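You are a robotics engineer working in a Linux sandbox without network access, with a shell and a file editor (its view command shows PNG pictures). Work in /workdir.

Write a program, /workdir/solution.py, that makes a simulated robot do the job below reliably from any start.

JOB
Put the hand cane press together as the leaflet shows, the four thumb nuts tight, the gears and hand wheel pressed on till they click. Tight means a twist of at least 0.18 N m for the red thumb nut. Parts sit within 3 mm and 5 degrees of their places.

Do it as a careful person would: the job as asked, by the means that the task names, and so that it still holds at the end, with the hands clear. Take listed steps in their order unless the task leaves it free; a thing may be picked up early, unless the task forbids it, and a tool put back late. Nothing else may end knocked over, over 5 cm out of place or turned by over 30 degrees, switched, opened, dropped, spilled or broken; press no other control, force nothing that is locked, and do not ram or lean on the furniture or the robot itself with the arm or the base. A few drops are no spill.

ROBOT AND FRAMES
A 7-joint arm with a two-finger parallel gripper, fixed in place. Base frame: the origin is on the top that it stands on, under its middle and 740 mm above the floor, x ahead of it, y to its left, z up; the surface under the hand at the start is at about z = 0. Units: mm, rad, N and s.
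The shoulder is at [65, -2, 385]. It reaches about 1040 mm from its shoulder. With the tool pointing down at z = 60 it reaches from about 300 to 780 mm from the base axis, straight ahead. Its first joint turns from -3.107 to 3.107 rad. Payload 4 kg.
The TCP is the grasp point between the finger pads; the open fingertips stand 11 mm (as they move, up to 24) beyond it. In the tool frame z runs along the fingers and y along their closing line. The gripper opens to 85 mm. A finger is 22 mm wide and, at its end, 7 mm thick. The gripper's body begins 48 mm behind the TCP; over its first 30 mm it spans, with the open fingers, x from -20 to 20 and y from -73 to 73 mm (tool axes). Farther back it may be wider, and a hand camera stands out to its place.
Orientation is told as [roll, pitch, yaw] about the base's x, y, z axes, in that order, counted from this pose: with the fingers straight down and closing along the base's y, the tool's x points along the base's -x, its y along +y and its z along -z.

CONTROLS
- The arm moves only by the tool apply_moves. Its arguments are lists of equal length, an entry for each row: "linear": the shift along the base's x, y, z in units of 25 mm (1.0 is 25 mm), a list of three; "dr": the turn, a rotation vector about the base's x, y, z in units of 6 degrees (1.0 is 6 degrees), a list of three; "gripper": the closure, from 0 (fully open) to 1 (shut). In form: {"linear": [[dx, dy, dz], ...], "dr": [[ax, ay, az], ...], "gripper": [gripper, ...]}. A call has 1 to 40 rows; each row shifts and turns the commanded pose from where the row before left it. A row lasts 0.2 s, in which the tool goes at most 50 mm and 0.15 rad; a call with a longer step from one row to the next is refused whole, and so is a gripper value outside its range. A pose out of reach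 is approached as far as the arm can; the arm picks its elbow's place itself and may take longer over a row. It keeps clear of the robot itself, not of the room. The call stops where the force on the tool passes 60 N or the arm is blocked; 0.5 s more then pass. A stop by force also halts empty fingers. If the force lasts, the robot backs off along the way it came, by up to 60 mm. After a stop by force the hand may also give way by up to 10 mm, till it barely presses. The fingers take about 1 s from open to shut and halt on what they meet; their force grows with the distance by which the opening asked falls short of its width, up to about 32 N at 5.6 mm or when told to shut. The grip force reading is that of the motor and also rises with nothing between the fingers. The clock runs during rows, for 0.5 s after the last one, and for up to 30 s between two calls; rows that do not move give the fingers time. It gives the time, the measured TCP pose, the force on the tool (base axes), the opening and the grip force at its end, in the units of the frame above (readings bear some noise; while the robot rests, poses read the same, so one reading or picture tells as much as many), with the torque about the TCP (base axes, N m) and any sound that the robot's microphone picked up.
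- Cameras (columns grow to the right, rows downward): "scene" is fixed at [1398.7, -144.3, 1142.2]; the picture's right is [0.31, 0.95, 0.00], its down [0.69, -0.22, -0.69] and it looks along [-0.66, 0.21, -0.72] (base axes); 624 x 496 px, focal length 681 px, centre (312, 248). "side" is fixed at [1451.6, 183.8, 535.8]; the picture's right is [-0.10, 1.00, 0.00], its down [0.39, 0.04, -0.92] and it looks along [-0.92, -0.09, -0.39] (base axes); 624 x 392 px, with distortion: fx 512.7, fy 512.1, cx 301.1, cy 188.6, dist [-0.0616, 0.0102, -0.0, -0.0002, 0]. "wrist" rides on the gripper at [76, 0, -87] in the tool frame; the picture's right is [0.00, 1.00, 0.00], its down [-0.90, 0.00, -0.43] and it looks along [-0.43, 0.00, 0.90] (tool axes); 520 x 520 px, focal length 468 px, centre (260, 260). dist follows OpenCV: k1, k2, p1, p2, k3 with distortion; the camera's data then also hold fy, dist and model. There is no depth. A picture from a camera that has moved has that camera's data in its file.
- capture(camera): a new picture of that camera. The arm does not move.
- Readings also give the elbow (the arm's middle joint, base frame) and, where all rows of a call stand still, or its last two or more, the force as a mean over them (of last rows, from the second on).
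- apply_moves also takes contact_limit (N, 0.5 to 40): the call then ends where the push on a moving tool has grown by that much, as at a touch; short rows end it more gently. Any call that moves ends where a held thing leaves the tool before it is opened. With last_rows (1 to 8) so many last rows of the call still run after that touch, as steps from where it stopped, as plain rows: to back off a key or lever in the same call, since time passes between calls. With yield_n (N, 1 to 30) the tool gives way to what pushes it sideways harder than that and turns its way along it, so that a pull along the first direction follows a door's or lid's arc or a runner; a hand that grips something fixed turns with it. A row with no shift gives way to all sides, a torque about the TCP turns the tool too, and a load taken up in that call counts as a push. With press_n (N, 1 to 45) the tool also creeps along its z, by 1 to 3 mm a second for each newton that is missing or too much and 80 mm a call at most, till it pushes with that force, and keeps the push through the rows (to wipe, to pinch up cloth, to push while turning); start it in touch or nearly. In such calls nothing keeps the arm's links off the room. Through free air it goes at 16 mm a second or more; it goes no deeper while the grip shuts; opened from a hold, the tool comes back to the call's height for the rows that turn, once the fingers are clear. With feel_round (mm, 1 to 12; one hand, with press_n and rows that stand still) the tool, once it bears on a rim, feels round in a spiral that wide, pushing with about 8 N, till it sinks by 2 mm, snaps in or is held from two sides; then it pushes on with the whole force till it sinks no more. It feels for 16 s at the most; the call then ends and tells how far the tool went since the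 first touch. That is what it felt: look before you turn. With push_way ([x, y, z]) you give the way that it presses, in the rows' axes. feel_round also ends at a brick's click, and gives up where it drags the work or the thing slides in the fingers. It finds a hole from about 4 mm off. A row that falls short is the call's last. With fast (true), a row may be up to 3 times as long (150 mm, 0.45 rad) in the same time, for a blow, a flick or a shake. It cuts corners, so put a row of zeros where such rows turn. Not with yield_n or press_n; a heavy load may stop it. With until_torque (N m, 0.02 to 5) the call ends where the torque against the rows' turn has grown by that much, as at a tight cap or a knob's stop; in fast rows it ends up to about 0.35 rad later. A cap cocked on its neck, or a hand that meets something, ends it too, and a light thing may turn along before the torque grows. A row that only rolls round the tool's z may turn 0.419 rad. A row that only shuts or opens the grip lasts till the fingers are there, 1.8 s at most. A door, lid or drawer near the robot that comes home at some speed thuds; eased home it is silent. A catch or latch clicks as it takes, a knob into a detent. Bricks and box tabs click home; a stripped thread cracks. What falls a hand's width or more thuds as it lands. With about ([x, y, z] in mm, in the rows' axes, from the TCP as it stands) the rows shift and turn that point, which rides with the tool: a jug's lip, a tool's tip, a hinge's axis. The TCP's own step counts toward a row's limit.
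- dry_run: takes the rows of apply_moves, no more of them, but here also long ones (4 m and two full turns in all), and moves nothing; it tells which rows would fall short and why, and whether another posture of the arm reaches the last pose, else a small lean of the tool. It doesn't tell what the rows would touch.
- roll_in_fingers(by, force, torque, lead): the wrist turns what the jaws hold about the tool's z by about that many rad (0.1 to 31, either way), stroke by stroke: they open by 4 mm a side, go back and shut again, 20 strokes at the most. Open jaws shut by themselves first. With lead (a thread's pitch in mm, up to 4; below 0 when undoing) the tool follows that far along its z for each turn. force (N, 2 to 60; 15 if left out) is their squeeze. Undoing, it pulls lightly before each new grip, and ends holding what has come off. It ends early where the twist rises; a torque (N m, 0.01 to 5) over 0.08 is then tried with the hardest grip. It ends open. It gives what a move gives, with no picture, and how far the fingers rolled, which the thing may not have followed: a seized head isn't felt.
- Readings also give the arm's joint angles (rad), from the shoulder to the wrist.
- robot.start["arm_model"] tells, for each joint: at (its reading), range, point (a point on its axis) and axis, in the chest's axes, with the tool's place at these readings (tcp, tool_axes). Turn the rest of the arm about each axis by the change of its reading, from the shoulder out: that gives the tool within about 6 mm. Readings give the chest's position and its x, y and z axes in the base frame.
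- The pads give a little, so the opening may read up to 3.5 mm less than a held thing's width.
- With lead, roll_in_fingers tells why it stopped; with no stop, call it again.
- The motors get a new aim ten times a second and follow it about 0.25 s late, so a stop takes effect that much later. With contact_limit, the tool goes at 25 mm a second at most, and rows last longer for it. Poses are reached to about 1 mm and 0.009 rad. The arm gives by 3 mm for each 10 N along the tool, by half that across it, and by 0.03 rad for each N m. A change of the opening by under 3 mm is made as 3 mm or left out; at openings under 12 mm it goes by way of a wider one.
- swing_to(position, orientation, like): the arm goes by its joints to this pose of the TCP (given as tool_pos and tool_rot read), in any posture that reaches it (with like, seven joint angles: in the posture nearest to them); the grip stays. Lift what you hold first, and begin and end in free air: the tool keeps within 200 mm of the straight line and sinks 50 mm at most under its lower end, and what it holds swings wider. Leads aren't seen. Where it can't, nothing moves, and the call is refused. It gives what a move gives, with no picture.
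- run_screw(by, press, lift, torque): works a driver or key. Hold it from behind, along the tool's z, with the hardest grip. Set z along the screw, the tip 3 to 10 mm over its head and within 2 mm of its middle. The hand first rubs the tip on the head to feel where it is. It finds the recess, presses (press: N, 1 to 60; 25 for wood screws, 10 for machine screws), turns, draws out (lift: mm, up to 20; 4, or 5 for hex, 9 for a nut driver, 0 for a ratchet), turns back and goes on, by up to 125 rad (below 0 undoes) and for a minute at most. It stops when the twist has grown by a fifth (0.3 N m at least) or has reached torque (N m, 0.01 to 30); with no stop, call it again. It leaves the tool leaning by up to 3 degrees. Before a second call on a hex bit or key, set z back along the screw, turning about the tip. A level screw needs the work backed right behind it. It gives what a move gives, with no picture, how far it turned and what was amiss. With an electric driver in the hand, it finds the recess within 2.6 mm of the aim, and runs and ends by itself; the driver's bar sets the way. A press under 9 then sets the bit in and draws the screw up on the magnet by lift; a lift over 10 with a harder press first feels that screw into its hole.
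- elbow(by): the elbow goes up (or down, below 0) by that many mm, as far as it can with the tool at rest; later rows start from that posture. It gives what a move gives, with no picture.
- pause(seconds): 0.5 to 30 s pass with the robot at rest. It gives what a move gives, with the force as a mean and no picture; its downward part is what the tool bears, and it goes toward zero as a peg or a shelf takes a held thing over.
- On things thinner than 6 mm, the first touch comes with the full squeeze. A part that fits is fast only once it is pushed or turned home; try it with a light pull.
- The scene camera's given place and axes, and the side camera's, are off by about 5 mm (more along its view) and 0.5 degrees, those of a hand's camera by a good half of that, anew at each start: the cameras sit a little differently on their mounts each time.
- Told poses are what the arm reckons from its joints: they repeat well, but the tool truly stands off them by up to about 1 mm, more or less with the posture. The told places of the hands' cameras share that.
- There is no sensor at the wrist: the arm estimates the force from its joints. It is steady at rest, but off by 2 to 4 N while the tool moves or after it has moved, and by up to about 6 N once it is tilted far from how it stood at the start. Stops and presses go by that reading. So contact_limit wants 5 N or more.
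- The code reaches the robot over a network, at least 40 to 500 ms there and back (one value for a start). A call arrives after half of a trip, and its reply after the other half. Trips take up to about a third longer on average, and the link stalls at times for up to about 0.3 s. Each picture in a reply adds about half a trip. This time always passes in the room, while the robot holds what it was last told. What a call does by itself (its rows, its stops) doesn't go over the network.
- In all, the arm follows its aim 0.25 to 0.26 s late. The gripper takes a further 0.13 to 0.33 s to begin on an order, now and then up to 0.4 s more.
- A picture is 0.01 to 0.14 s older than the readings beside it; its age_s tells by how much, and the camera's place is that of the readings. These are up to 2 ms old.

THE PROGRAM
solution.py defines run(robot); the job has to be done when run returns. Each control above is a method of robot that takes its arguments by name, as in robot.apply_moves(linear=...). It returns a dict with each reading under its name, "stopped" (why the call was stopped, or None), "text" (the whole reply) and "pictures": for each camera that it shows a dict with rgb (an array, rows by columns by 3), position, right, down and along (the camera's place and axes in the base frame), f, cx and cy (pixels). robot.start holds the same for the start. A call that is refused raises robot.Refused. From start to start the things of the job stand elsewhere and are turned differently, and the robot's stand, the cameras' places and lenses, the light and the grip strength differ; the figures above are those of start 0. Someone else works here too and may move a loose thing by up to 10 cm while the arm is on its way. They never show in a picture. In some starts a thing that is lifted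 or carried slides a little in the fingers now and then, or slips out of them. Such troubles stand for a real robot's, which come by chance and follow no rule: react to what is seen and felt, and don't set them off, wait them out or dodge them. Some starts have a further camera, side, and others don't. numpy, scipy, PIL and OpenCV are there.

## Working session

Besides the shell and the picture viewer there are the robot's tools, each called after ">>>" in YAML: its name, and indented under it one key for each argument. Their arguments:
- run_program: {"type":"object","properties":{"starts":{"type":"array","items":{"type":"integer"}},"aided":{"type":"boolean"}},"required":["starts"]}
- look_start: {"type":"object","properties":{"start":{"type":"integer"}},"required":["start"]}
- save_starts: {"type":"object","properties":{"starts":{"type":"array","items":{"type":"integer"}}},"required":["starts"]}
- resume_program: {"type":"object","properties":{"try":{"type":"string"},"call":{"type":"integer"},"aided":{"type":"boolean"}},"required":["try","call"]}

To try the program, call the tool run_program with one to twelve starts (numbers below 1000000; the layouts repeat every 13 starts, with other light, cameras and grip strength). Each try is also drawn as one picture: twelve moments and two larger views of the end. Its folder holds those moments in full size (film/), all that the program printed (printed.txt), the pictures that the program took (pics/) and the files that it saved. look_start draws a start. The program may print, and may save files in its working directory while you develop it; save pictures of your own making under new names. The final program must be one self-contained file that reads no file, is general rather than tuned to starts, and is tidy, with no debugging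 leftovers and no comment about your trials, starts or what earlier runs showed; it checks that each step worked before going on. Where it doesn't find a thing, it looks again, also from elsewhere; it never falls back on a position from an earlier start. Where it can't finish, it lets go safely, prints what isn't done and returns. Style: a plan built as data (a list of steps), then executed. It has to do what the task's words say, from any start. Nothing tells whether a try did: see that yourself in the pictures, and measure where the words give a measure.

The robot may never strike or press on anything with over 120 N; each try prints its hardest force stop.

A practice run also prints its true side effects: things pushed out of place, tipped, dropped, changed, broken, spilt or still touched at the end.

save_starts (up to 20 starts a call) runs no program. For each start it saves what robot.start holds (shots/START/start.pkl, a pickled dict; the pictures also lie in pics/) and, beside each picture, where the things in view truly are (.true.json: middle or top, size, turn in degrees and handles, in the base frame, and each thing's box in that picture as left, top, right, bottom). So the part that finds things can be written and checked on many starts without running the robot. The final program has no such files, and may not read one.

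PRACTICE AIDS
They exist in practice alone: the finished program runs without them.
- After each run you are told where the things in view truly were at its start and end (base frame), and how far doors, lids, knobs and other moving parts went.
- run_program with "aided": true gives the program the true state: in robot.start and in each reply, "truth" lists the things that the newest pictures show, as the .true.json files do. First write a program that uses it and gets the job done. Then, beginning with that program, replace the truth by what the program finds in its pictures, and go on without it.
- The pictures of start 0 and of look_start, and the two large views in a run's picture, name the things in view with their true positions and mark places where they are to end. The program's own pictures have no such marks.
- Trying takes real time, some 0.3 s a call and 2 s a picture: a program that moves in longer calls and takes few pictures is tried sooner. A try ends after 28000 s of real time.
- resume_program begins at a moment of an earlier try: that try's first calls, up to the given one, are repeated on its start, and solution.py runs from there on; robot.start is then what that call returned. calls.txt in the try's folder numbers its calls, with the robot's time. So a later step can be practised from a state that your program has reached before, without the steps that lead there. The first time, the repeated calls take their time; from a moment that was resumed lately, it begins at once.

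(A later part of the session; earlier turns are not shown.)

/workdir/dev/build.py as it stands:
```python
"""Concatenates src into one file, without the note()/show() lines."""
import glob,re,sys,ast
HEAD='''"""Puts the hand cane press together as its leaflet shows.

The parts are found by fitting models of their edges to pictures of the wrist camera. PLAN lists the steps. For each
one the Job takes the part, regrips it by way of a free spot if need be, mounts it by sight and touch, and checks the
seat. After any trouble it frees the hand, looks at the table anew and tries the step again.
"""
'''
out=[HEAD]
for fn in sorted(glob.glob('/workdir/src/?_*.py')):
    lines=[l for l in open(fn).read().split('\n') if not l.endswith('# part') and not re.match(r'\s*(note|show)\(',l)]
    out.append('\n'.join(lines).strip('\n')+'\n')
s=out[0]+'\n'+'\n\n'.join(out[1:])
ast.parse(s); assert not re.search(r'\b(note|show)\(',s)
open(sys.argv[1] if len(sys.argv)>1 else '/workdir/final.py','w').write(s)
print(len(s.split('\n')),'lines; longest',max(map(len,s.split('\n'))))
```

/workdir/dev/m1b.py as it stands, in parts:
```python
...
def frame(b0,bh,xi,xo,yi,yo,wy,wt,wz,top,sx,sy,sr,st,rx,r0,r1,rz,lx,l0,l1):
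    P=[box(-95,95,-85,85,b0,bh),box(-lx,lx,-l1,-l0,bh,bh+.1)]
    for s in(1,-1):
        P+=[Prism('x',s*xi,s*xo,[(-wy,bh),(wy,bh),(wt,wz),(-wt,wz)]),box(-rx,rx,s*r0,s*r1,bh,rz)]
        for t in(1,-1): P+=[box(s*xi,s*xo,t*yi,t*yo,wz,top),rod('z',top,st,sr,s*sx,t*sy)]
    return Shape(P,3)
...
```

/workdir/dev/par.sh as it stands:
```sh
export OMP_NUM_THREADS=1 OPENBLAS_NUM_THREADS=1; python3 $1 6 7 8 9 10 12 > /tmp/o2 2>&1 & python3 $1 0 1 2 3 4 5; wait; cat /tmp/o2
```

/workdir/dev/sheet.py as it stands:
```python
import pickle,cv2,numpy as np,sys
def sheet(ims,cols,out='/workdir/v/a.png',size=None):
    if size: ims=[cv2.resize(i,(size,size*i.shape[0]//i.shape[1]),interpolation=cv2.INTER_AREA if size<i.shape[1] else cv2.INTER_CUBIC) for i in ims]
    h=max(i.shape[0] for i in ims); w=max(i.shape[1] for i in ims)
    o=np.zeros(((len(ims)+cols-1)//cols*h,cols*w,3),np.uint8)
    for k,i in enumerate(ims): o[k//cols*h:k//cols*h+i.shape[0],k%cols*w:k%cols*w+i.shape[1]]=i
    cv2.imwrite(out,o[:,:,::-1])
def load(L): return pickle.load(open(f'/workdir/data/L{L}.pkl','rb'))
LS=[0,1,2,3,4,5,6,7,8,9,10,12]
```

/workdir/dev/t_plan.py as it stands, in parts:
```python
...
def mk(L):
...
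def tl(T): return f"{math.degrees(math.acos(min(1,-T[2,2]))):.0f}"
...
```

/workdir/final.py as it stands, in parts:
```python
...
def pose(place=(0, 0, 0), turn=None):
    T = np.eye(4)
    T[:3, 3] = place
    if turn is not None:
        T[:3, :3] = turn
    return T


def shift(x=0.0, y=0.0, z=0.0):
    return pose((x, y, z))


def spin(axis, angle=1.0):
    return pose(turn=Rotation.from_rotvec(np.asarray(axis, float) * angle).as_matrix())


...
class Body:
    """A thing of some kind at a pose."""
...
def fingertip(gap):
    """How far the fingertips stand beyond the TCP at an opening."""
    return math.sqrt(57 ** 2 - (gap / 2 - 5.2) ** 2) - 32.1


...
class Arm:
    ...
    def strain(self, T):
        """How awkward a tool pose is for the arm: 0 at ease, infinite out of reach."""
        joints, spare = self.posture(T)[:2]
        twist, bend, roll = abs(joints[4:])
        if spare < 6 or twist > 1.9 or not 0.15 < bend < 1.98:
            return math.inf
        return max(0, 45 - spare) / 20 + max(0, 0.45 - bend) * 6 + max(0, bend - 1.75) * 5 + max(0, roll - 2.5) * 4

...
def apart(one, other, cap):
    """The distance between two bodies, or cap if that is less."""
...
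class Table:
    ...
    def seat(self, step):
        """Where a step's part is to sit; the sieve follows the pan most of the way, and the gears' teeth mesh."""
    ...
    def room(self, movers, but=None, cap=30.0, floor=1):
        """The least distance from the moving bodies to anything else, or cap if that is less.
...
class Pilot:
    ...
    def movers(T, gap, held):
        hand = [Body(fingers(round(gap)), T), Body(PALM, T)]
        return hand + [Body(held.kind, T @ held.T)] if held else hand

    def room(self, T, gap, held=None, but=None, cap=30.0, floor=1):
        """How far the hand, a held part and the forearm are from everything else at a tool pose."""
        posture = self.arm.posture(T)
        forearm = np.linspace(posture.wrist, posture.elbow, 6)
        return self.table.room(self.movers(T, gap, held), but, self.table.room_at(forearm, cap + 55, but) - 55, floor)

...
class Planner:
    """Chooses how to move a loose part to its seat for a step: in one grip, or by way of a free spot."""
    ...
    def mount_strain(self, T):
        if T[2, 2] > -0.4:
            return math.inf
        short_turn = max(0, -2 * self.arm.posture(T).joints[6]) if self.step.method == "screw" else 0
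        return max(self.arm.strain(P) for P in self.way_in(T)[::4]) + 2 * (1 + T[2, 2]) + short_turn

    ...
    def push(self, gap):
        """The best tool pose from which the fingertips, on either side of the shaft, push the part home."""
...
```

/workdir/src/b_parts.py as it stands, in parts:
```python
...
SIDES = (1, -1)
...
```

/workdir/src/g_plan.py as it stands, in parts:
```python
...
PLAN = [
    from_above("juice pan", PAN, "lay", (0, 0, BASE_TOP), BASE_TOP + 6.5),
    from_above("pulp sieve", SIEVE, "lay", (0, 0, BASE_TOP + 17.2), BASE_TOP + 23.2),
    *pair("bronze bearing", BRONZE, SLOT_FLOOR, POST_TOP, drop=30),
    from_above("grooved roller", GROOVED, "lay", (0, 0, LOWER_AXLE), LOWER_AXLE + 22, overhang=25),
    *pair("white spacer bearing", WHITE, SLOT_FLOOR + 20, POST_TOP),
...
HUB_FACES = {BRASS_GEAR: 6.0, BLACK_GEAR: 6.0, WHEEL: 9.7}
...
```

```bash
cd /workdir; cat src/a_geom.py; python3 dev/build.py; python3 -m pyflakes final.py 2>&1 | head
```

```text
import contextlib
import functools
import itertools
import math
from collections import Counter
from typing import NamedTuple

import cv2
import numpy as np
from scipy.spatial.transform import Rotation

cv2.setNumThreads(1)

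# ------------------------------------------------------------------ geometry
# Poses are 4x4 matrices, lengths are mm, angles are rad.

X, Y, Z = np.eye(3)
RAD = math.pi / 180
norm = np.linalg.norm


def unit(v):
    return np.asarray(v, float) / norm(v)


def pose(place=(0, 0, 0), turn=None):
    T = np.eye(4)
    T[:3, 3] = place
    if turn is not None:
        T[:3, :3] = turn
    return T


def shift(x=0.0, y=0.0, z=0.0):
    return pose((x, y, z))


def spin(axis, angle=1.0):
    return pose(turn=Rotation.from_rotvec(np.asarray(axis, float) * angle).as_matrix())


def inverse(T):
    return pose(-T[:3, :3].T @ T[:3, 3], T[:3, :3].T)


def carry(T, points):
    return np.asarray(points, float) @ T[:3, :3].T + T[:3, 3]


def turn_between(A, B):
    """The rotation vector, in base axes, that turns pose A as pose B."""
    return Rotation.from_matrix(B[:3, :3] @ A[:3, :3].T).as_rotvec()


def nudge(T, step):
    """T shifted by step[:3] and turned about its origin by step[3:], both in its own axes."""
    return T @ shift(*step[:3]) @ spin(step[3:6])


def offset(A, B):
    """The step that nudges A onto B."""
    D = inverse(A) @ B
    return np.r_[D[:3, 3], Rotation.from_matrix(D[:3, :3]).as_rotvec()]


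def blend(A, B, share):
    return pose(A[:3, 3] + share * (B[:3, 3] - A[:3, 3]), (spin(turn_between(A, B), share) @ A)[:3, :3])


def wrap(angle):
    return (angle + math.pi) % (2 * math.pi) - math.pi


def angle_about(axis, a, b):
    """The turn about an axis from direction a to direction b, both across that axis."""
    return math.atan2(np.cross(a, b) @ axis, a @ b)


def tip_onto(a, b):
    """The least turn that takes direction a onto direction b."""
    axis = np.cross(a, b)
    if norm(axis) < 1e-9:
        return np.eye(4) if a @ b > 0 else spin(unit(np.cross(a, X if abs(a[0]) < 0.9 else Y)), math.pi)
    return spin(unit(axis), math.atan2(norm(axis), a @ b))


def turned_at(point, turn):
    """A turn about the origin, made about a point instead."""
    return pose(point) @ turn @ pose(-np.asarray(point, float))


def ramp(value, zero, one):
    return np.clip((value - zero) / (one - zero), 0, 1)


def rising(options):
    """(cost, item) pairs, the cheapest first."""
    return sorted(options, key=lambda option: option[0])


def arc(u, v, radius, first, last, count):
    angles = np.linspace(first, last, count)
    return [(u + radius * math.cos(a), v + radius * math.sin(a)) for a in angles]


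def circle(radius, u=0.0, v=0.0, count=24):
    return arc(u, v, radius, 0, 2 * math.pi, count + 1)[:-1]


def oblong(u0, u1, v0, v1):
    return [(u0, v0), (u1, v0), (u1, v1), (u0, v1)]


def rounded(half_u, half_v, radius):
    corners = enumerate([(1, 1), (-1, 1), (-1, -1), (1, -1)])
    return [p for k, (s, t) in corners
            for p in arc(s * (half_u - radius), t * (half_v - radius), radius, k * math.pi / 2, (k + 1) * math.pi / 2, 5)]


class Prism:
    """An outline, perhaps with holes, drawn out along the x, y or z axis."""

    def __init__(self, axis, low, high, outline, holes=(), drawn=True):
        self.order = {"x": [1, 2, 0], "y": [2, 0, 1], "z": [0, 1, 2]}[axis]
        self.low, self.high = min(low, high), max(low, high)
        self.drawn = drawn
        self.loops = []
        for k, loop in enumerate([outline, *holes]):
            loop = np.array(loop, float)
            ahead = np.roll(loop, -1, 0)
            leftward = np.sum(loop[:, 0] * ahead[:, 1] - loop[:, 1] * ahead[:, 0]) > 0
            self.loops.append(loop if leftward == (k == 0) else loop[::-1])
        self.a = np.vstack(self.loops)
        self.d = np.vstack([np.roll(loop, -1, 0) - loop for loop in self.loops])
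        self.boxy = len(self.a) == 4 and not self.d.prod(1).any()
        self.least = np.r_[self.a.min(0), self.low]
        self.most = np.r_[self.a.max(0), self.high]

    def edges(self):
        """Rows of (one end, other end, normal of one face, normal of the other face)."""
        rows = []
        for loop in self.loops:
            along = np.roll(loop, -1, 0) - loop
            out = np.c_[along[:, 1], -along[:, 0], np.zeros(len(loop))] / norm(along, axis=1)[:, None]
            for k, corner in enumerate(loop):
                for w, cap in ((self.low, -Z), (self.high, Z)):
                    rows.append([np.r_[corner, w], np.r_[corner + along[k], w], out[k], cap])
                rows.append([np.r_[corner, self.low], np.r_[corner, self.high], out[k], out[k - 1]])
        return np.array(rows)[:, :, np.argsort(self.order)]

    def covers(self, flat):
        u, v = flat[:, :1] - self.a[:, 0], flat[:, 1:2] - self.a[:, 1]
        spans = (v < 0) != (v < self.d[:, 1])
        left = (u * self.d[:, 1] - v * self.d[:, 0]) * self.d[:, 1] < 0
        return (spans & left).sum(1) % 2 == 1

    def contains(self, points):
        p = points[:, self.order]
        inside = ((p > self.least) & (p < self.most)).all(1)
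        inside[inside] = self.covers(p[inside])
        return inside

    def blocks(self, points, eye):
        """Which lines from the points to the eye pass through the prism."""
        start = points[:, self.order]
        way = eye[self.order] - start + 1e-9
        t0, t1 = (self.least - start) / way, (self.most - start) / way
        enter = np.maximum(np.minimum(t0, t1).max(1), 0)
        leave = np.minimum(np.maximum(t0, t1).min(1), 1)
        hit = enter < leave
        k = np.flatnonzero(hit)
        if len(k) and not self.boxy:
            p = start[k, :2] + way[k, :2] * (enter[k, None] + 1e-7)
            e = way[k, :2] * (leave[k] - enter[k])[:, None]
            u, v = self.a[:, 0] - p[:, :1], self.a[:, 1] - p[:, 1:]
            det = e[:, :1] * self.d[:, 1] - e[:, 1:] * self.d[:, 0] + 1e-12
            s = (u * self.d[:, 1] - v * self.d[:, 0]) / det
            t = (u * e[:, 1:] - v * e[:, :1]) / det
            hit[k] = ((s > 0) & (s < 1) & (t >= 0) & (t < 1)).any(1) | self.covers(p)
        return hit

    def distance(self, points, cap):
        """How far the nearest point is from the prism (below 0 inside), or cap if that is less."""
        p = points[:, self.order]
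        p = p[((p > self.least - cap) & (p < self.most + cap)).all(1)]
        if not len(p):
            return cap
        r = p[:, None, :2] - self.a
        t = np.clip((r * self.d).sum(2) / (self.d ** 2).sum(1), 0, 1)
        side = norm(r - t[..., None] * self.d, axis=2).min(1) * np.where(self.covers(p), -1, 1)
        end = np.maximum(self.low - p[:, 2], p[:, 2] - self.high)
        far = np.hypot(np.maximum(side, 0), np.maximum(end, 0)) + np.minimum(np.maximum(side, end), 0)
        return min(cap, far.min())


def box(x0, x1, y0, y1, z0, z1, drawn=True):
    return Prism("z", z0, z1, oblong(x0, x1, y0, y1), drawn=drawn)


def rod(axis, low, high, radius, u=0.0, v=0.0, bore=0.0, count=24, drawn=True):
    holes = [circle(bore, u, v)] if bore else []
    return Prism(axis, low, high, circle(radius, u, v, count), holes, drawn)


class Shape:
    """A solid made of prisms, with points strung along its edges."""

    def __init__(self, prisms, spacing=2.0):
        self.prisms = prisms
        self.edges = np.vstack([p.edges() for p in prisms if p.drawn])
        length = norm(self.edges[:, 1] - self.edges[:, 0], axis=1)
        counts = np.maximum(1, np.round(length / spacing)).astype(int)
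        self.index = np.repeat(np.arange(len(counts)), counts)
        self.share = np.concatenate([(np.arange(n) + 0.5) / n for n in counts])[:, None]
        ends = self.edges[self.index]
        self.points = ends[:, 0] + self.share * (ends[:, 1] - ends[:, 0])
        self.tangents = (ends[:, 1] - ends[:, 0]) / length[self.index, None]
        self.faces = ends[:, 2:]
        self.sharp = (ends[:, 2] * ends[:, 3]).sum(1) < 0.85
        self.lifted = self.points + 0.15 * self.faces.sum(1)
        self.corners = np.unique(np.vstack([p.edges()[:, 0] for p in prisms]).round(2), axis=0)
        self.middle = (self.corners.min(0) + self.corners.max(0)) / 2
        self.radius = norm(self.corners - self.middle, axis=1).max()

    def filling(self):
        """Some points spread through the solid."""
        points = np.random.default_rng(0).uniform(self.corners.min(0), self.corners.max(0), (6000, 3))
        return points[np.any([prism.contains(points) for prism in self.prisms], 0)][:60]

    def blocks(self, points, eye):
        hit = np.zeros(len(points), bool)
        for prism in self.prisms:
            hit |= prism.blocks(points, eye)
        return hit

    def seen_from(self, eye):
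        """The edge points that show from a place in the shape's own axes, and which are on its outline."""
        facing = ((eye - self.points)[:, None] * self.faces).sum(2) > 0
        outline = facing[:, 0] != facing[:, 1]
        k = np.flatnonzero(outline | (self.sharp & facing[:, 0]))
        k = k[~self.blocks(self.lifted[k], eye)]
        return k, outline[k]

    def distance(self, points, cap):
        points = points[norm(points - self.middle, axis=1) < self.radius + cap]
        return min([p.distance(points, cap) for p in self.prisms]) if len(points) else cap
2205 lines; longest 150
python3.13: No module named pyflakes
```

```bash
cd /workdir; cp -r src dev/src_v4; cp final.py solution.py; cp final.py dev/final_v4.py; echo "{}" > dev/drop.txt
```

```text
(no output)
```

>>> run_program:
  starts: [49,47]

```text
start 49: the program ran to its end; ended at 2548 s after 812 calls; force stops 0; side effects: none; picture: runs/034_start49/film.png
truly, at the start (base frame, mm): green cane press frame middle [410.0, -361.0, 95.0], turned -169.0 degrees; steel juice pan middle [-1.0, -276.0, 20.0], turned -79.0 degrees; pulp sieve middle [177.0, -270.0, 19.0], turned 0.0 degrees; bronze bearing middle [5.0, -395.0, 18.0], turned 0.0 degrees; white spacer bearing middle [60.0, -395.0, 31.0], turned 0.0 degrees; black pressure bearing middle [164.0, -355.0, 27.0], turned -178.0 degrees; green yoke middle [168.0, -430.0, 14.0], turned 0.0 degrees; bronze bearing middle [5.0, -470.0, 18.0], turned 0.0 degrees; white spacer bearing middle [60.0, -470.0, 31.0], turned 0.0 degrees; black pressure bearing middle [115.0, -470.0, 27.0], turned 0.0 degrees; green yoke middle [18.0, -528.0, 11.0], turned 110.0 degrees; grooved short roller middle [683.0, -305.0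, 30.0], turned 89.0 degrees; fluted long roller middle [693.0, -230.0, 30.0], turned 91.0 degrees; red thumb nut middle [566.0, -341.0, 16.0], turned 89.0 degrees; red thumb nut middle [542.0, -511.0, 8.0], turned -97.0 degrees; red thumb nut middle [593.0, -526.0, 9.0], turned -16.0 degrees
truly, at the end (base frame, mm): green cane press frame middle [410.0, -361.0, 95.0], turned -169.0 degrees; steel juice pan middle [410.0, -363.0, 28.0], turned 11.0 degrees; pulp sieve middle [411.0, -362.0, 44.0], turned 11.0 degrees; bronze bearing middle [473.0, -349.0, 75.0], turned -169.0 degrees; white spacer bearing middle [473.0, -349.0, 108.0], turned 11.0 degrees; black pressure bearing middle [473.0, -349.0, 150.0], turned 12.0 degrees; green yoke middle [473.0, -349.0, 174.0], turned -169.0 degrees; bronze bearing middle [348.0, -374.0, 75.0], turned 11.0 degrees; white spacer bearing middle [347.0, -374.0, 108.0], turned 11.0 degrees; black pressure bearing middle [348.0, -374.0, 150.0], turned 11.0 degrees; green yoke middle [348.0, -374.0, 174.0], turned -168.0 degrees; grooved short roller middle [402.0, -363.0, 84.0], turned 95.0 degrees; fluted long roller middle [391.0, -365.0, 130.0], turned -29.0 degrees; red thumb nut middle [352.0, -400.0, 187.0], turned 113.0 degrees; red thumb nut middle [342.0, -348.0, 187.0], turned 160.0 degrees; red thumb nut middle [478.0, -375.0, 187.0], turned 119.0 degrees
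The press is put together.

start 47: the program ran to its end; ended at 4198 s after 1470 calls; force stops 0; side effects: none; picture: runs/034_start47/film.png
truly, at the start (base frame, mm): green cane press frame middle [421.0, 399.0, 95.0], turned 15.0 degrees; steel juice pan middle [298.0, 4.0, 20.0], turned -136.0 degrees; pulp sieve middle [276.0, 194.0, 19.0], turned 14.0 degrees; bronze bearing middle [412.0, -3.0, 18.0], turned 161.0 degrees; white spacer bearing middle [468.0, -47.0, 23.0], turned 177.0 degrees; black pressure bearing middle [373.0, 130.0, 27.0], turned 142.0 degrees; green yoke middle [422.0, 181.0, 14.0], turned 90.0 degrees; bronze bearing middle [463.0, 18.0, 18.0], turned 90.0 degrees; white spacer bearing middle [462.0, 73.0, 31.0], turned 90.0 degrees; black pressure bearing middle [475.0, 120.0, 27.0], turned -154.0 degrees; green yoke middle [422.0, 235.0, 14.0], turned 90.0 degrees; grooved short roller middle [304.0, 673.0, 30.0], turned -175.0 degrees; fluted long roller middle [228.0, 675.0, 30.0], turned -173.0 degrees; red thumb nut middle [452.0, 589.0, 16.0], turned 96.0 degrees; red thumb nut middle [498.0, 579.0, 16.0], turned -11.0 degrees; red thumb nut middle [399.0, 561.0, 16.0], turned 134.0 degrees
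truly, at the end (base frame, mm): green cane press frame middle [421.0, 399.0, 95.0], turned 15.0 degrees; steel juice pan middle [422.0, 399.0, 28.0], turned -165.0 degrees; pulp sieve middle [423.0, 399.0, 44.0], turned 15.0 degrees; bronze bearing middle [359.0, 383.0, 75.0], turned -165.0 degrees; white spacer bearing middle [359.0, 383.0, 108.0], turned 15.0 degrees; black pressure bearing middle [359.0, 383.0, 150.0], turned 15.0 degrees; green yoke middle [360.0, 383.0, 174.0], turned 15.0 degrees; bronze bearing middle [483.0, 416.0, 75.0], turned 15.0 degrees; white spacer bearing middle [483.0, 416.0, 108.0], turned 15.0 degrees; black pressure bearing middle [483.0, 416.0, 150.0], turned -165.0 degrees; green yoke middle [483.0, 417.0, 174.0], turned 16.0 degrees; grooved short roller middle [429.0, 402.0, 84.0], turned -81.0 degrees; fluted long roller middle [437.0, 403.0, 130.0], turned -89.0 degrees; red thumb nut middle [367.0, 357.0, 187.0], turned -1.0 degrees; red thumb nut middle [352.0, 409.0, 187.0], turned -109.0 degrees; red thumb nut middle [476.0, 442.0, 187.0], turned 132.0 degrees
hand wheel: the part is not in its seat
hand wheel: the part is not in its seat
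hand wheel: the part is not in its seat
hand wheel: the part is not in its seat
hand wheel: the part is not in its seat
hand wheel: the part is not in its seat
hand wheel: the part is not in its seat
hand wheel: the part is not in its seat
hand wheel: the part is not in its seat
gave up on the hand wheel
not done: hand wheel
```

View /workdir/runs/034_start47/film.png

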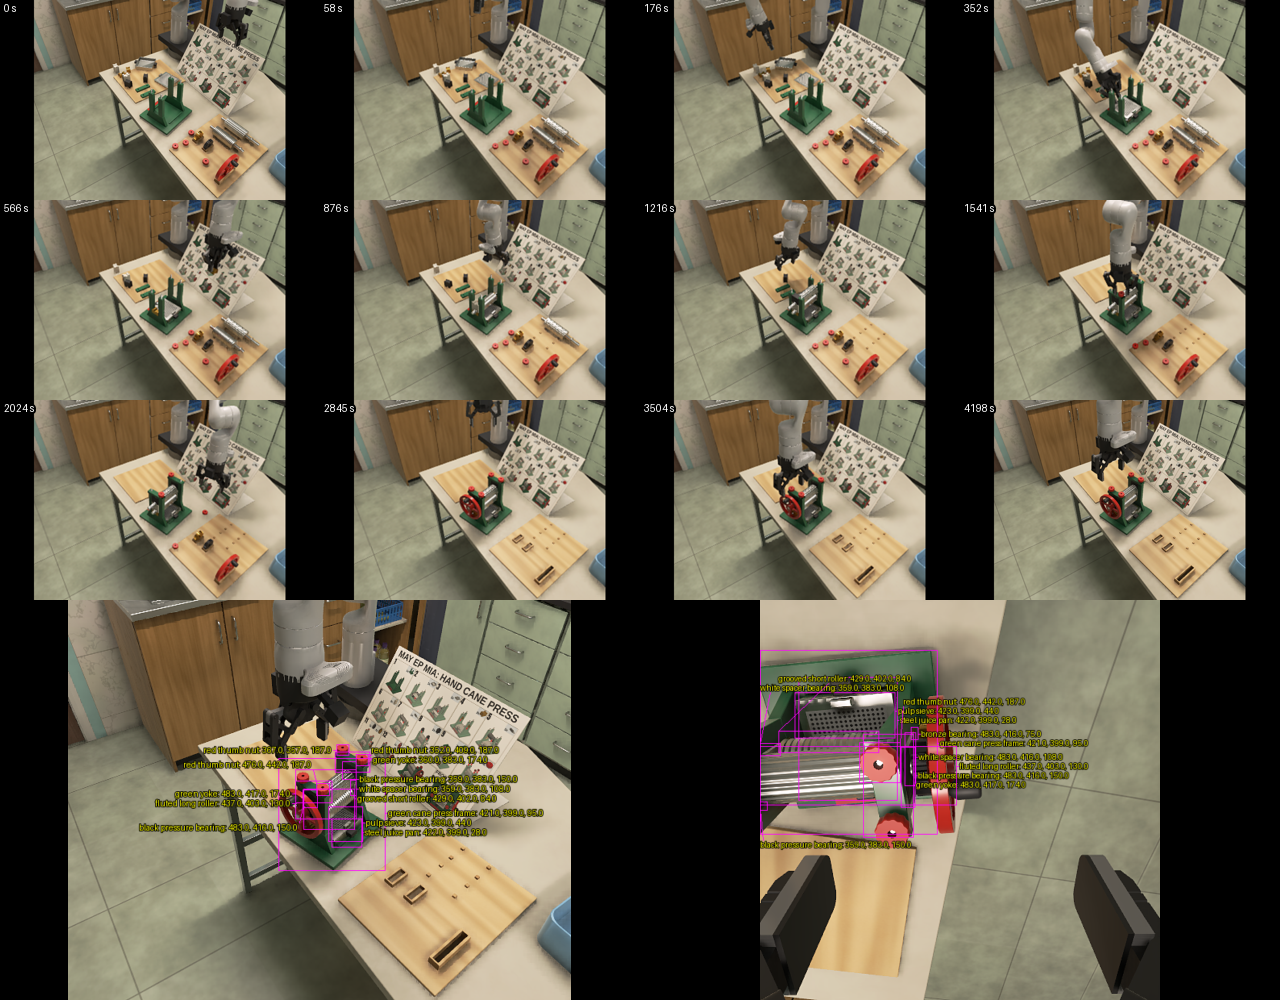

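```bash
cd /workdir; ls runs/034_start47 | head; wc -l runs/034_start47/calls.txt; sed -n 780,800p runs/034_start47/calls.txt; ls runs/034_start47/pics | wc -l; ls runs/034_start47/pics | tail -4; cat runs/034_start47/pics/$(ls runs/034_start47/pics | tail -2 | head -1)
```

```text
calls.txt
film
film.png
pics
printed.txt
solution.py
1470 runs/034_start47/calls.txt
780 2345.3 s apply_moves
781 2345.5 s capture
782 2346.8 s apply_moves
783 2348.2 s apply_moves
784 2349.7 s apply_moves
785 2351.6 s apply_moves
786 2354.0 s apply_moves
787 2356.2 s swing_to
788 2357.5 s apply_moves
789 2357.7 s capture
790 2358.9 s apply_moves
791 2360.4 s apply_moves
792 2360.6 s capture
793 2362.0 s apply_moves
794 2363.8 s apply_moves
795 2368.9 s apply_moves
796 2370.6 s apply_moves
797 2371.7 s apply_moves
798 2434.9 s roll_in_fingers
799 2436.0 s apply_moves
800 2496.4 s roll_in_fingers
674
993_wrist.json
993_wrist.png
997_wrist.json
997_wrist.png
{"position": [274.5, 144.5, 423.7], "right": [-0.8656, 0.5007, 0.0005], "down": [0.3723, 0.643, 0.6693], "along": [0.3348, 0.5795, -0.743], "f": 467.8, "cx": 260.0, "cy": 260.0, "age_s": 0.022}
```

```bash
cd /workdir; awk 'NR>=860 && NR<=1060 {printf "%s:%s:%s ", $1, int($2), substr($4,1,1)}' runs/034_start47/calls.txt; echo; python3 - <<'E'
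import glob,os
fs=sorted(int(os.path.basename(f).split('_')[0]) for f in glob.glob('/workdir/runs/034_start47/pics/*_wrist.png'))
print(len(fs),fs[-190:])
cs=[int(l.split()[0]) for l in open('/workdir/runs/034_start47/calls.txt') if 'capture' in l]
print(len(cs))
print([(c,f) for c,f in zip(cs[::-1],fs[::-1]) if 880<c<1060][::-1])
E
cat dev/mont.py
```

```text
860:2703:a 861:2704:c 862:2705:a 863:2707:a 864:2709:a 865:2711:a 866:2712:a 867:2716:s 868:2717:a 869:2717:c 870:2719:a 871:2720:a 872:2721:c 873:2722:a 874:2723:a 875:2723:c 876:2727:a 877:2728:a 878:2729:a 879:2731:a 880:2733:a 881:2735:a 882:2735:c 883:2740:s 884:2741:a 885:2741:c 886:2743:a 887:2746:s 888:2749:a 889:2749:c 890:2762:s 891:2763:a 892:2763:c 893:2769:a 894:2774:s 895:2776:a 896:2776:c 897:2777:a 898:2779:a 899:2780:a 900:2782:a 901:2785:a 902:2788:s 903:2790:a 904:2791:c 905:2792:a 906:2793:a 907:2793:c 908:2795:a 909:2796:a 910:2796:c 911:2799:a 912:2801:a 913:2803:a 914:2803:c 915:2805:a 916:2806:a 917:2808:a 918:2811:s 919:2812:a 920:2812:c 921:2820:s 922:2821:a 923:2821:c 924:2825:a 925:2826:a 926:2828:s 927:2829:a 928:2829:c 929:2837:s 930:2838:a 931:2838:c 932:2844:s 933:2845:a 934:2845:c 935:2850:s 936:2851:a 937:2851:c 938:2865:s 939:2866:a 940:2866:c 941:2877:s 942:2878:a 943:2878:c 944:2881:s 945:2882:a 946:2882:c 947:2889:s 948:2891:a 949:2891:c 950:2894:s 951:2895:a 952:2895:c 953:2901:a 954:2912:s 955:2913:a 956:2913:c 957:2924:s 958:2925:a 959:2925:c 960:2932:a 961:2937:s 962:2938:a 963:2938:c 964:2940:a 965:2941:a 966:2943:a 967:2946:a 968:2948:a 969:2950:a 970:2951:s 971:2953:a 972:2953:c 973:2954:a 974:2956:a 975:2956:c 976:2957:a 977:2959:a 978:2959:c 979:2962:a 980:2964:a 981:2965:a 982:2965:c 983:2968:a 984:2969:a 985:2971:a 986:2973:a 987:2973:c 988:2978:s 989:2979:a 990:2979:c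 991:2983:a 992:2984:a 993:2986:s 994:2987:a 995:2987:c 996:2997:s 997:2998:a 998:2998:c 999:3003:s 1000:3004:a 1001:3004:c 1002:3009:s 1003:3010:a 1004:3010:c 1005:3020:s 1006:3021:a 1007:3021:c 1008:3025:s 1009:3026:a 1010:3026:c 1011:3033:s 1012:3034:a 1013:3035:c 1014:3048:s 1015:3049:a 1016:3049:c 1017:3059:s 1018:3060:a 1019:3060:c 1020:3065:a 1021:3077:s 1022:3078:a 1023:3078:c 1024:3089:s 1025:3090:a 1026:3090:c 1027:3097:a 1028:3102:s 1029:3103:a 1030:3103:c 1031:3104:a 1032:3106:a 1033:3107:a 1034:3110:a 1035:3113:a 1036:3115:a 1037:3116:s 1038:3118:a 1039:3119:c 1040:3120:a 1041:3121:a 1042:3121:c 1043:3123:a 1044:3124:a 1045:3124:c 1046:3127:a 1047:3128:a 1048:3131:a 1049:3131:c 1050:3133:a 1051:3134:a 1052:3136:a 1053:3138:a 1054:3151:s 1055:3152:a 1056:3152:c 1057:3161:s 1058:3162:a 1059:3162:c 1060:3165:a 
334 [741, 746, 754, 763, 768, 773, 781, 784, 799, 802, 806, 810, 815, 824, 831, 835, 840, 848, 851, 866, 870, 874, 878, 883, 891, 894, 897, 906, 909, 913, 917, 923, 931, 934, 937, 944, 947, 951, 954, 958, 966, 969, 972, 976, 982, 985, 990, 993, 997, 1000, 1003, 1006, 1009, 1012, 1015, 1019, 1022, 1026, 1035, 1038, 1041, 1045, 1050, 1053, 1058, 1062, 1065, 1068, 1071, 1074, 1077, 1080, 1083, 1087, 1090, 1094, 1103, 1106, 1109, 1113, 1120, 1124, 1129, 1132, 1135, 1138, 1141, 1144, 1147, 1150, 1153, 1157, 1160, 1164, 1173, 1176, 1179, 1183, 1188, 1192, 1197, 1200, 1203, 1206, 1209, 1212, 1215, 1218, 1221, 1225, 1228, 1232, 1241, 1244, 1247, 1251, 1258, 1261, 1267, 1270, 1273, 1276, 1279, 1282, 1285, 1288, 1291, 1295, 1298, 1302, 1311, 1314, 1317, 1321, 1326, 1329, 1334, 1337, 1341, 1344, 1347, 1350, 1353, 1356, 1359, 1363, 1366, 1370, 1379, 1382, 1385, 1389, 1395, 1398, 1403, 1406, 1409, 1412, 1415, 1418, 1421, 1425, 1428, 1432, 1435, 1439, 1448, 1451, 1454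, 1458, 1464, 1467, 1472, 1475, 1478, 1481, 1484, 1487, 1490, 1493, 1497, 1501, 1504, 1508, 1517, 1520, 1523, 1527, 1534, 1537]
334
[(882, 944), (885, 947), (889, 951), (892, 954), (896, 958), (904, 966), (907, 969), (910, 972), (914, 976), (920, 982), (923, 985), (928, 990), (931, 993), (934, 997), (937, 1000), (940, 1003), (943, 1006), (946, 1009), (949, 1012), (952, 1015), (956, 1019), (959, 1022), (963, 1026), (972, 1035), (975, 1038), (978, 1041), (982, 1045), (987, 1050), (990, 1053), (995, 1058), (998, 1062), (1001, 1065), (1004, 1068), (1007, 1071), (1010, 1074), (1013, 1077), (1016, 1080), (1019, 1083), (1023, 1087), (1026, 1090), (1030, 1094), (1039, 1103), (1042, 1106), (1045, 1109), (1049, 1113), (1056, 1120), (1059, 1124)]
import sys,cv2,numpy as np
def mont(files,cols,out,scale=1,rot=False,crop=None,label=True):
    ims=[]
    for f in files:
        i=cv2.imread(f)
        if crop: i=i[crop[1]:crop[3],crop[0]:crop[2]]
        if rot: i=i[::-1,::-1]
        i=cv2.resize(i,None,fx=scale,fy=scale,interpolation=cv2.INTER_CUBIC if scale>1 else cv2.INTER_AREA)
        if label: cv2.putText(i,f.split('/')[-1][:-4],(3,12),0,0.45,(0,255,255),1)
        ims.append(i)
    h=max(i.shape[0] for i in ims); w=max(i.shape[1] for i in ims)
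    rows=(len(ims)+cols-1)//cols
    o=np.zeros((rows*h,cols*w,3),np.uint8)
    for k,i in enumerate(ims): o[k//cols*h:k//cols*h+i.shape[0],k%cols*w:k%cols*w+i.shape[1]]=i
    cv2.imwrite(out,o)
if __name__=='__main__':
    import argparse
    p=argparse.ArgumentParser(); p.add_argument('f',nargs='+'); p.add_argument('-c',type=int,default=3); p.add_argument('-s',type=float,default=1); p.add_argument('-r',action='store_true'); p.add_argument('-o',default='/workdir/v/a.png'); p.add_argument('--crop')
    a=p.parse_args(); mont(a.f,a.c,a.o,a.s,a.r,[int(x) for x in a.crop.split(',')] if a.crop else None)
```

```bash
cd /workdir/runs/034_start47/pics; python3 /workdir/dev/mont.py $(for n in 944 947 951 954 958 966 969 972 976 982 985 990; do echo ${n}_wrist.png; done) -c 4 -s 0.7
```

```text
(no output)
```

View /workdir/v/a.png

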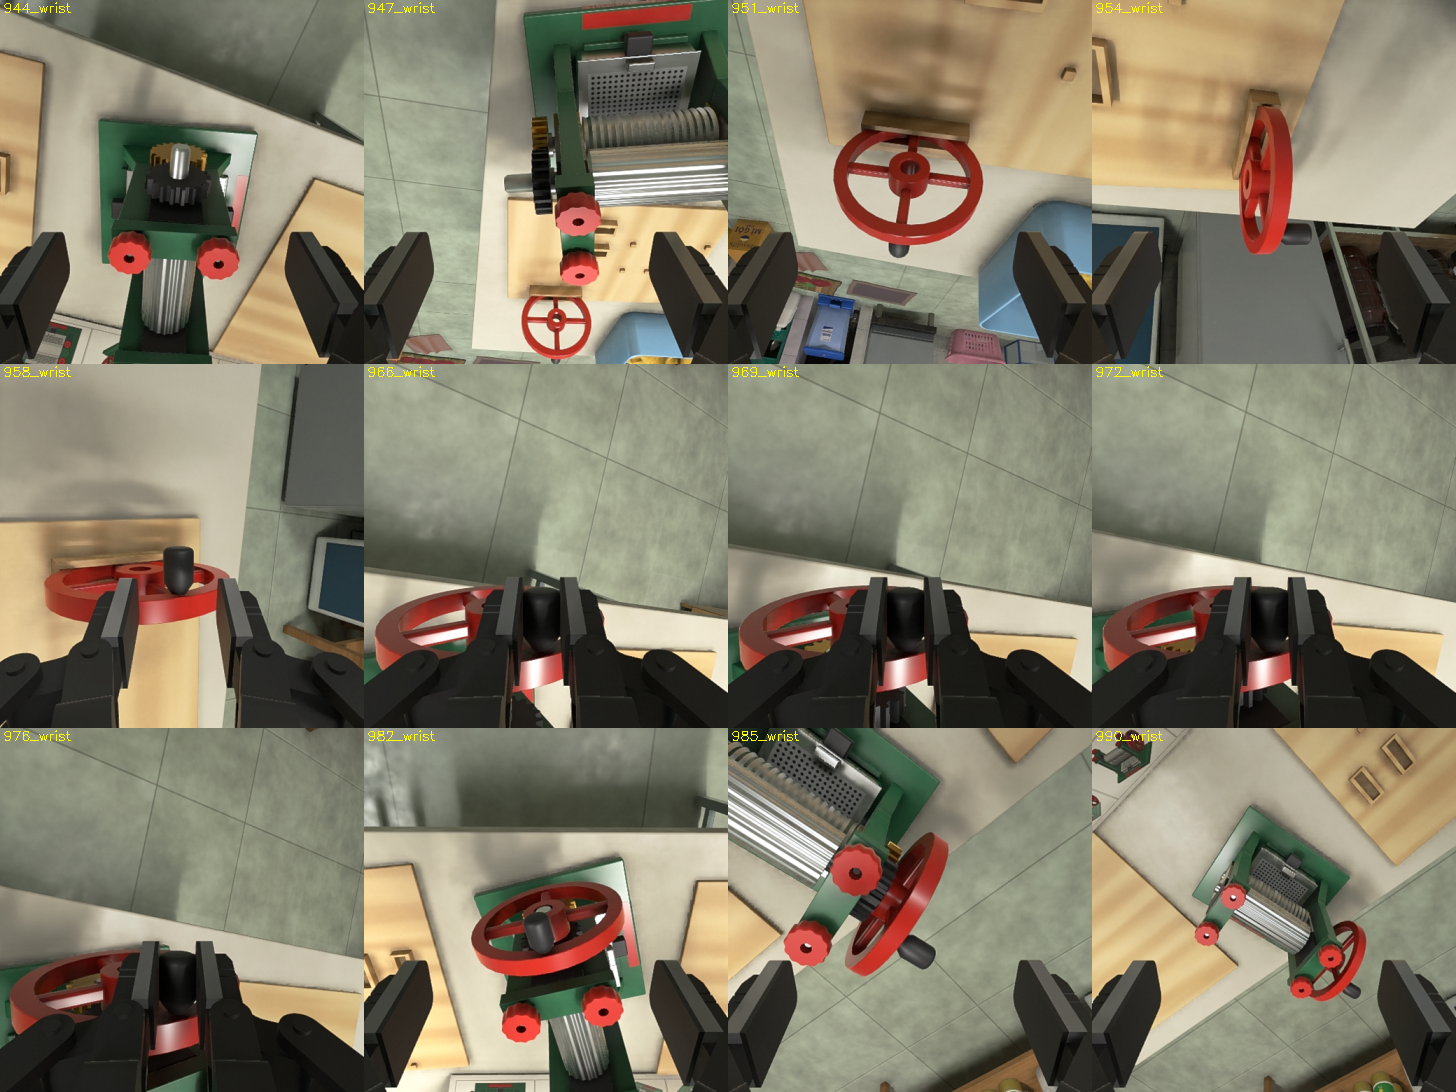

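```bash
cd /workdir/dev; cat > t_push.py <<'E'
from t_plan import *
for L in map(int,sys.argv[1:]):
    j=mk(L); t=j.table; t.loose=[]; o=[]
    for k in (16,17,18):
        st=PLAN[k]; t.seated={s.name:Body(s.kind,s.seat) for s in PLAN[:k]}
        for d,sp in ((0,0),(-1.5,0),(3,0),(0,20),(0,-20),(0,45),(0,90),(0,180)) if k==18 else ((0,0),):
            p=Body(st.kind,t.seat(st)@shift(d)@spin(X,sp*RAD))
            T=Planner(j,p,st).push(22)
            o.append('None' if T is None else f"{tl(T)}/{j.arm.strain(T):.1f}")
    print(L,o,flush=True)
E
bash par.sh t_push.py
```

```text
0 ['45/0.0', '37/0.0', '36/0.0', '36/0.0', '45/0.0', '36/0.0', '36/0.0', '36/0.0', '36/0.0', '36/0.0']
1 ['None', '24/0.0', '40/0.0', '40/0.0', '40/0.0', '25/0.0', '44/0.0', '40/0.0', '25/0.0', '25/0.0']
2 ['10/0.9', '21/0.0', '10/0.0', '10/0.0', 'None', '22/0.0', '41/0.0', '41/0.0', '22/0.0', '22/0.0']
3 ['28/0.0', '37/0.0', '28/0.0', '28/0.0', '28/0.0', '37/0.0', '37/0.0', '37/0.0', '28/0.0', '28/0.0']
4 ['45/0.0', '37/0.0', '36/0.0', '36/0.0', '45/0.0', '36/0.0', '36/0.0', '36/0.0', '36/0.0', '36/0.0']
5 ['36/0.0', '37/0.0', '36/0.0', '36/0.0', '45/0.0', '36/0.0', '36/0.0', '36/0.0', '36/0.0', '36/0.0']
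6 ['36/0.0', '37/0.0', '36/0.0', '36/0.0', '36/0.0', '36/0.0', '36/0.0', '36/0.0', '36/0.0', '36/0.0']
7 ['45/0.0', '37/0.0', '36/0.0', '36/0.0', '45/0.0', '36/0.0', '36/0.0', '36/0.0', '36/0.0', '36/0.0']
8 ['10/0.9', '31/0.0', 'None', 'None', 'None', '22/0.0', '41/0.0', '41/0.0', '32/0.0', '32/0.0']
9 ['10/0.4', '14/0.0', '10/0.0', '10/0.0', '10/0.0', '25/0.0', '44/0.0', '44/0.0', '14/0.0', '14/0.0']
10 ['45/0.0', '37/0.0', '36/0.0', '36/0.0', '45/0.0', '36/0.0', '36/0.0', '36/0.0', '36/0.0', '36/0.0']
12 ['45/0.0', '37/0.0', '36/0.0', '36/0.0', '45/0.0', '36/0.0', '36/0.0', '36/0.0', '36/0.0', '36/0.0']
```

```bash
cd /workdir/dev; cat > t_push2.py <<'E'
from t_plan import *
L=int(sys.argv[1]); k=int(sys.argv[2])
j=mk(L); t=j.table; t.loose=[]; st=PLAN[k]; t.seated={s.name:Body(s.kind,s.seat) for s in PLAN[:k]}
p=Body(st.kind,t.seat(st)); pl=Planner(j,p,st); gap=22; seat=t.seat(st)
face = pose(p.T[:3, 3], seat[:3, :3]) @ shift(HUB_FACES[st.kind], 0, 0); out=seat[:3,0]
print(t.frame.T[:3].round(2))
for turn in range(-70,71,10):
    row=[]
    for tilt in (5,10,15,20,28,36,45):
        c=[]
        for side in SIDES:
            T = (face @ spin(X, turn * RAD) @ shift(z=-3) @ spin(Y, tilt * RAD) @ shift(11, 0, fingertip(gap)) @ pose(turn=TOOL_DOWN) @ spin(Z, (1 - side) * math.pi / 2))
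            s=pl.mount_strain(T)
            own = min(apart(b, p, 6) for b in j.movers(pose(4 * out) @ T, gap, None))
            r=min(j.room(pose(way * out) @ T, gap, but=p, cap=6) for way in (-4, 10, 25))
            c.append(f"{min(s,9):.0f}/{own:.0f}/{r:.0f}")
        row.append(f"{c[0]:>8s}|{c[1]:<8s}")
    print(f'{turn:4d}',*row)
E
python3 t_push2.py 8 18; python3 t_push2.py 1 16
```

```text
[[ 9.6000e-01 -2.6000e-01 -0.0000e+00  4.2054e+02]
 [ 2.6000e-01  9.6000e-01 -0.0000e+00  3.9961e+02]
 [ 0.0000e+00  0.0000e+00  1.0000e+00 -0.0000e+00]]
 -70    9/4/4|9/4/4       9/4/4|9/4/4       9/4/4|9/4/4       9/4/4|9/4/4       9/4/4|9/4/4       9/4/4|9/4/4       9/4/4|9/4/4   
 -60    9/4/4|9/4/4       9/4/4|9/4/4       9/4/4|9/4/4       9/3/4|9/3/4       9/3/4|9/3/4       9/4/4|9/4/4       9/4/4|9/4/4   
 -50   9/-3/4|9/-3/4     9/-4/4|9/-4/4     9/-4/4|9/-4/4     9/-4/4|9/-4/4      9/0/4|9/0/4       9/4/4|9/4/4       9/4/4|9/4/4   
 -40  9/-11/4|9/-11/4   9/-10/4|9/-10/4    9/-7/4|9/-7/4     9/-4/4|9/-4/4     9/-0/4|9/-0/4      9/4/4|9/4/4       9/4/4|9/4/4   
 -30  9/-14/4|9/-14/4   9/-10/4|9/-10/4    9/-7/4|9/-7/4     9/-4/4|9/-4/4      9/1/4|9/1/4       9/4/4|9/4/4       9/4/4|9/4/4   
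 -20  9/-11/4|9/-11/4   9/-10/4|9/-10/4    9/-7/4|9/-7/4     9/-5/4|9/-5/4      9/1/4|9/1/4       9/4/4|9/4/4       9/4/4|9/4/4   
 -10   9/-3/4|9/-3/4     9/-4/4|9/-4/4     9/-4/4|9/-4/4     9/-4/4|9/-4/4      9/1/4|9/1/4       9/4/4|9/4/4       9/4/4|9/4/4   
   0    2/4/4|1/4/4       9/4/4|9/4/4       9/4/4|9/4/4       9/4/4|9/4/4       9/4/4|9/4/4       9/4/4|9/4/4       9/4/4|9/4/4   
  10   2/-3/4|0/-3/4     3/-4/4|2/-4/4     9/-4/4|9/-4/4     9/-4/4|9/-4/4      9/1/4|9/1/4       9/4/4|9/4/4       9/4/4|9/4/4   
  20  2/-11/4|0/-11/4   3/-10/4|1/-10/4    9/-7/4|9/-7/4     9/-5/4|9/-5/4      9/1/4|9/1/4       9/4/4|9/4/4       9/4/4|9/4/4   
  30  2/-14/4|0/-14/4   3/-10/4|0/-10/4    4/-7/4|2/-7/4     9/-4/4|9/-4/4      9/1/4|9/1/4       9/4/4|9/4/4       9/4/4|9/4/4   
  40  2/-11/4|0/-11/4   2/-10/4|0/-10/4    4/-7/4|2/-7/4     9/-4/4|9/-4/4     9/-0/4|9/-0/4      9/4/4|9/4/4       9/4/4|9/4/4   
  50   1/-3/4|1/-3/4     2/-4/4|1/-4/4     3/-4/4|2/-4/4     9/-4/4|9/-4/4      9/0/4|9/0/4       9/4/4|9/4/4       9/4/4|9/4/4   
  60    1/4/4|1/4/4       2/4/4|1/4/4       4/4/4|2/4/4       9/3/4|9/3/4       9/3/4|9/3/4       9/4/4|9/4/4       9/4/4|9/4/4   
  70    9/4/4|9/4/4       9/4/4|9/4/4       9/4/4|9/4/4       9/4/4|9/4/4       9/4/4|9/4/4       9/4/4|9/4/4       9/4/4|9/4/4   
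[[  -0.38   -0.92    0.    337.91]
 [   0.92   -0.38    0.   -288.56]
 [  -0.      0.      1.     -0.  ]]
 -70    9/4/4|9/4/4       9/4/4|9/4/-9      9/4/4|9/4/-16     9/4/4|9/4/-16    9/4/-4|9/4/-19   9/4/-10|9/4/-17   9/4/-14|9/4/-14 
 -60    1/4/4|1/4/4       2/4/4|2/4/4       9/4/2|9/4/2       9/4/1|9/4/1      9/4/-0|9/4/-4     9/4/-1|9/4/-8      9/4/1|9/4/-7  
 -50   2/4/-2|2/4/-2     9/4/-4|9/4/-4     9/4/-5|9/4/-5     9/4/-6|9/4/-6     9/4/-7|9/4/-7     9/4/-5|9/4/-8     9/4/-0|9/4/-4  
 -40   9/4/-9|9/4/-9    9/4/-10|9/4/-10   9/4/-12|9/4/-12   9/4/-11|9/4/-11    9/4/-8|9/4/-8     9/4/-4|9/4/-9    9/4/-30|9/4/-30 
 -30  9/4/-12|9/4/-12   9/4/-12|9/4/-12   9/4/-13|9/4/-13   9/4/-11|9/4/-11    9/4/-8|9/4/-8    9/4/-10|9/4/-10   9/4/-55|9/4/-55 
 -20   9/4/-9|9/4/-9     9/4/-9|9/4/-9     9/4/-9|9/4/-9     9/4/-8|9/4/-8     9/4/-6|9/4/-6     9/4/-3|9/4/-4    9/4/-53|9/4/-53 
 -10   9/4/-2|9/4/-2     9/4/-2|9/4/-2     9/4/-2|9/4/-2     9/4/-2|9/4/-2     9/4/-2|9/4/-2     9/4/-2|9/4/-2      9/4/0|9/4/-11 
   0    9/4/4|9/4/-2      9/4/4|9/4/0       9/4/4|9/4/3       9/4/4|9/4/4       9/4/4|9/4/-1      9/4/4|9/4/-1     9/4/-4|9/4/-4  
  10   1/4/-2|1/4/-2     2/4/-2|2/4/-2     3/4/-2|2/4/-2     9/4/-2|9/4/-2     9/4/-2|9/4/-2     9/4/-2|9/4/-2     9/4/-9|9/4/-13 
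  20   0/4/-9|0/4/-9     0/4/-9|0/4/-9     0/4/-9|0/4/-9     0/4/-8|0/4/-8     3/4/-6|1/4/-6     5/4/-3|2/4/-3    4/4/-14|3/4/-14 
  30  0/4/-12|0/4/-12   0/4/-12|0/4/-12   0/4/-13|0/4/-13   0/4/-11|0/4/-11    0/4/-8|0/4/-8    1/4/-10|1/4/-10   3/4/-19|1/4/-19 
  40   0/4/-9|0/4/-9    0/4/-10|0/4/-10   1/4/-12|1/4/-12   1/4/-11|1/4/-11   1/4/-10|1/4/-10   1/4/-25|1/4/-25   1/4/-14|1/4/-14 
  50   1/4/-2|1/4/-2     1/4/-4|1/4/-4    1/4/-15|1/4/-15   1/4/-31|1/4/-31   1/4/-45|1/4/-45   1/4/-28|1/4/-28    1/4/-1|1/4/-1  
  60   1/4/-4|1/4/-4    1/4/-27|1/4/-27   1/4/-49|1/4/-49   1/4/-53|1/4/-53   1/4/-32|1/4/-32   1/4/-13|1/4/-13    9/4/-1|9/4/-1  
  70  9/4/-38|9/4/-38   9/4/-52|9/4/-52   9/4/-54|9/4/-54   9/4/-53|9/4/-53   9/4/-34|9/4/-34    9/4/-6|9/4/-6     9/4/-1|9/4/-1  
```

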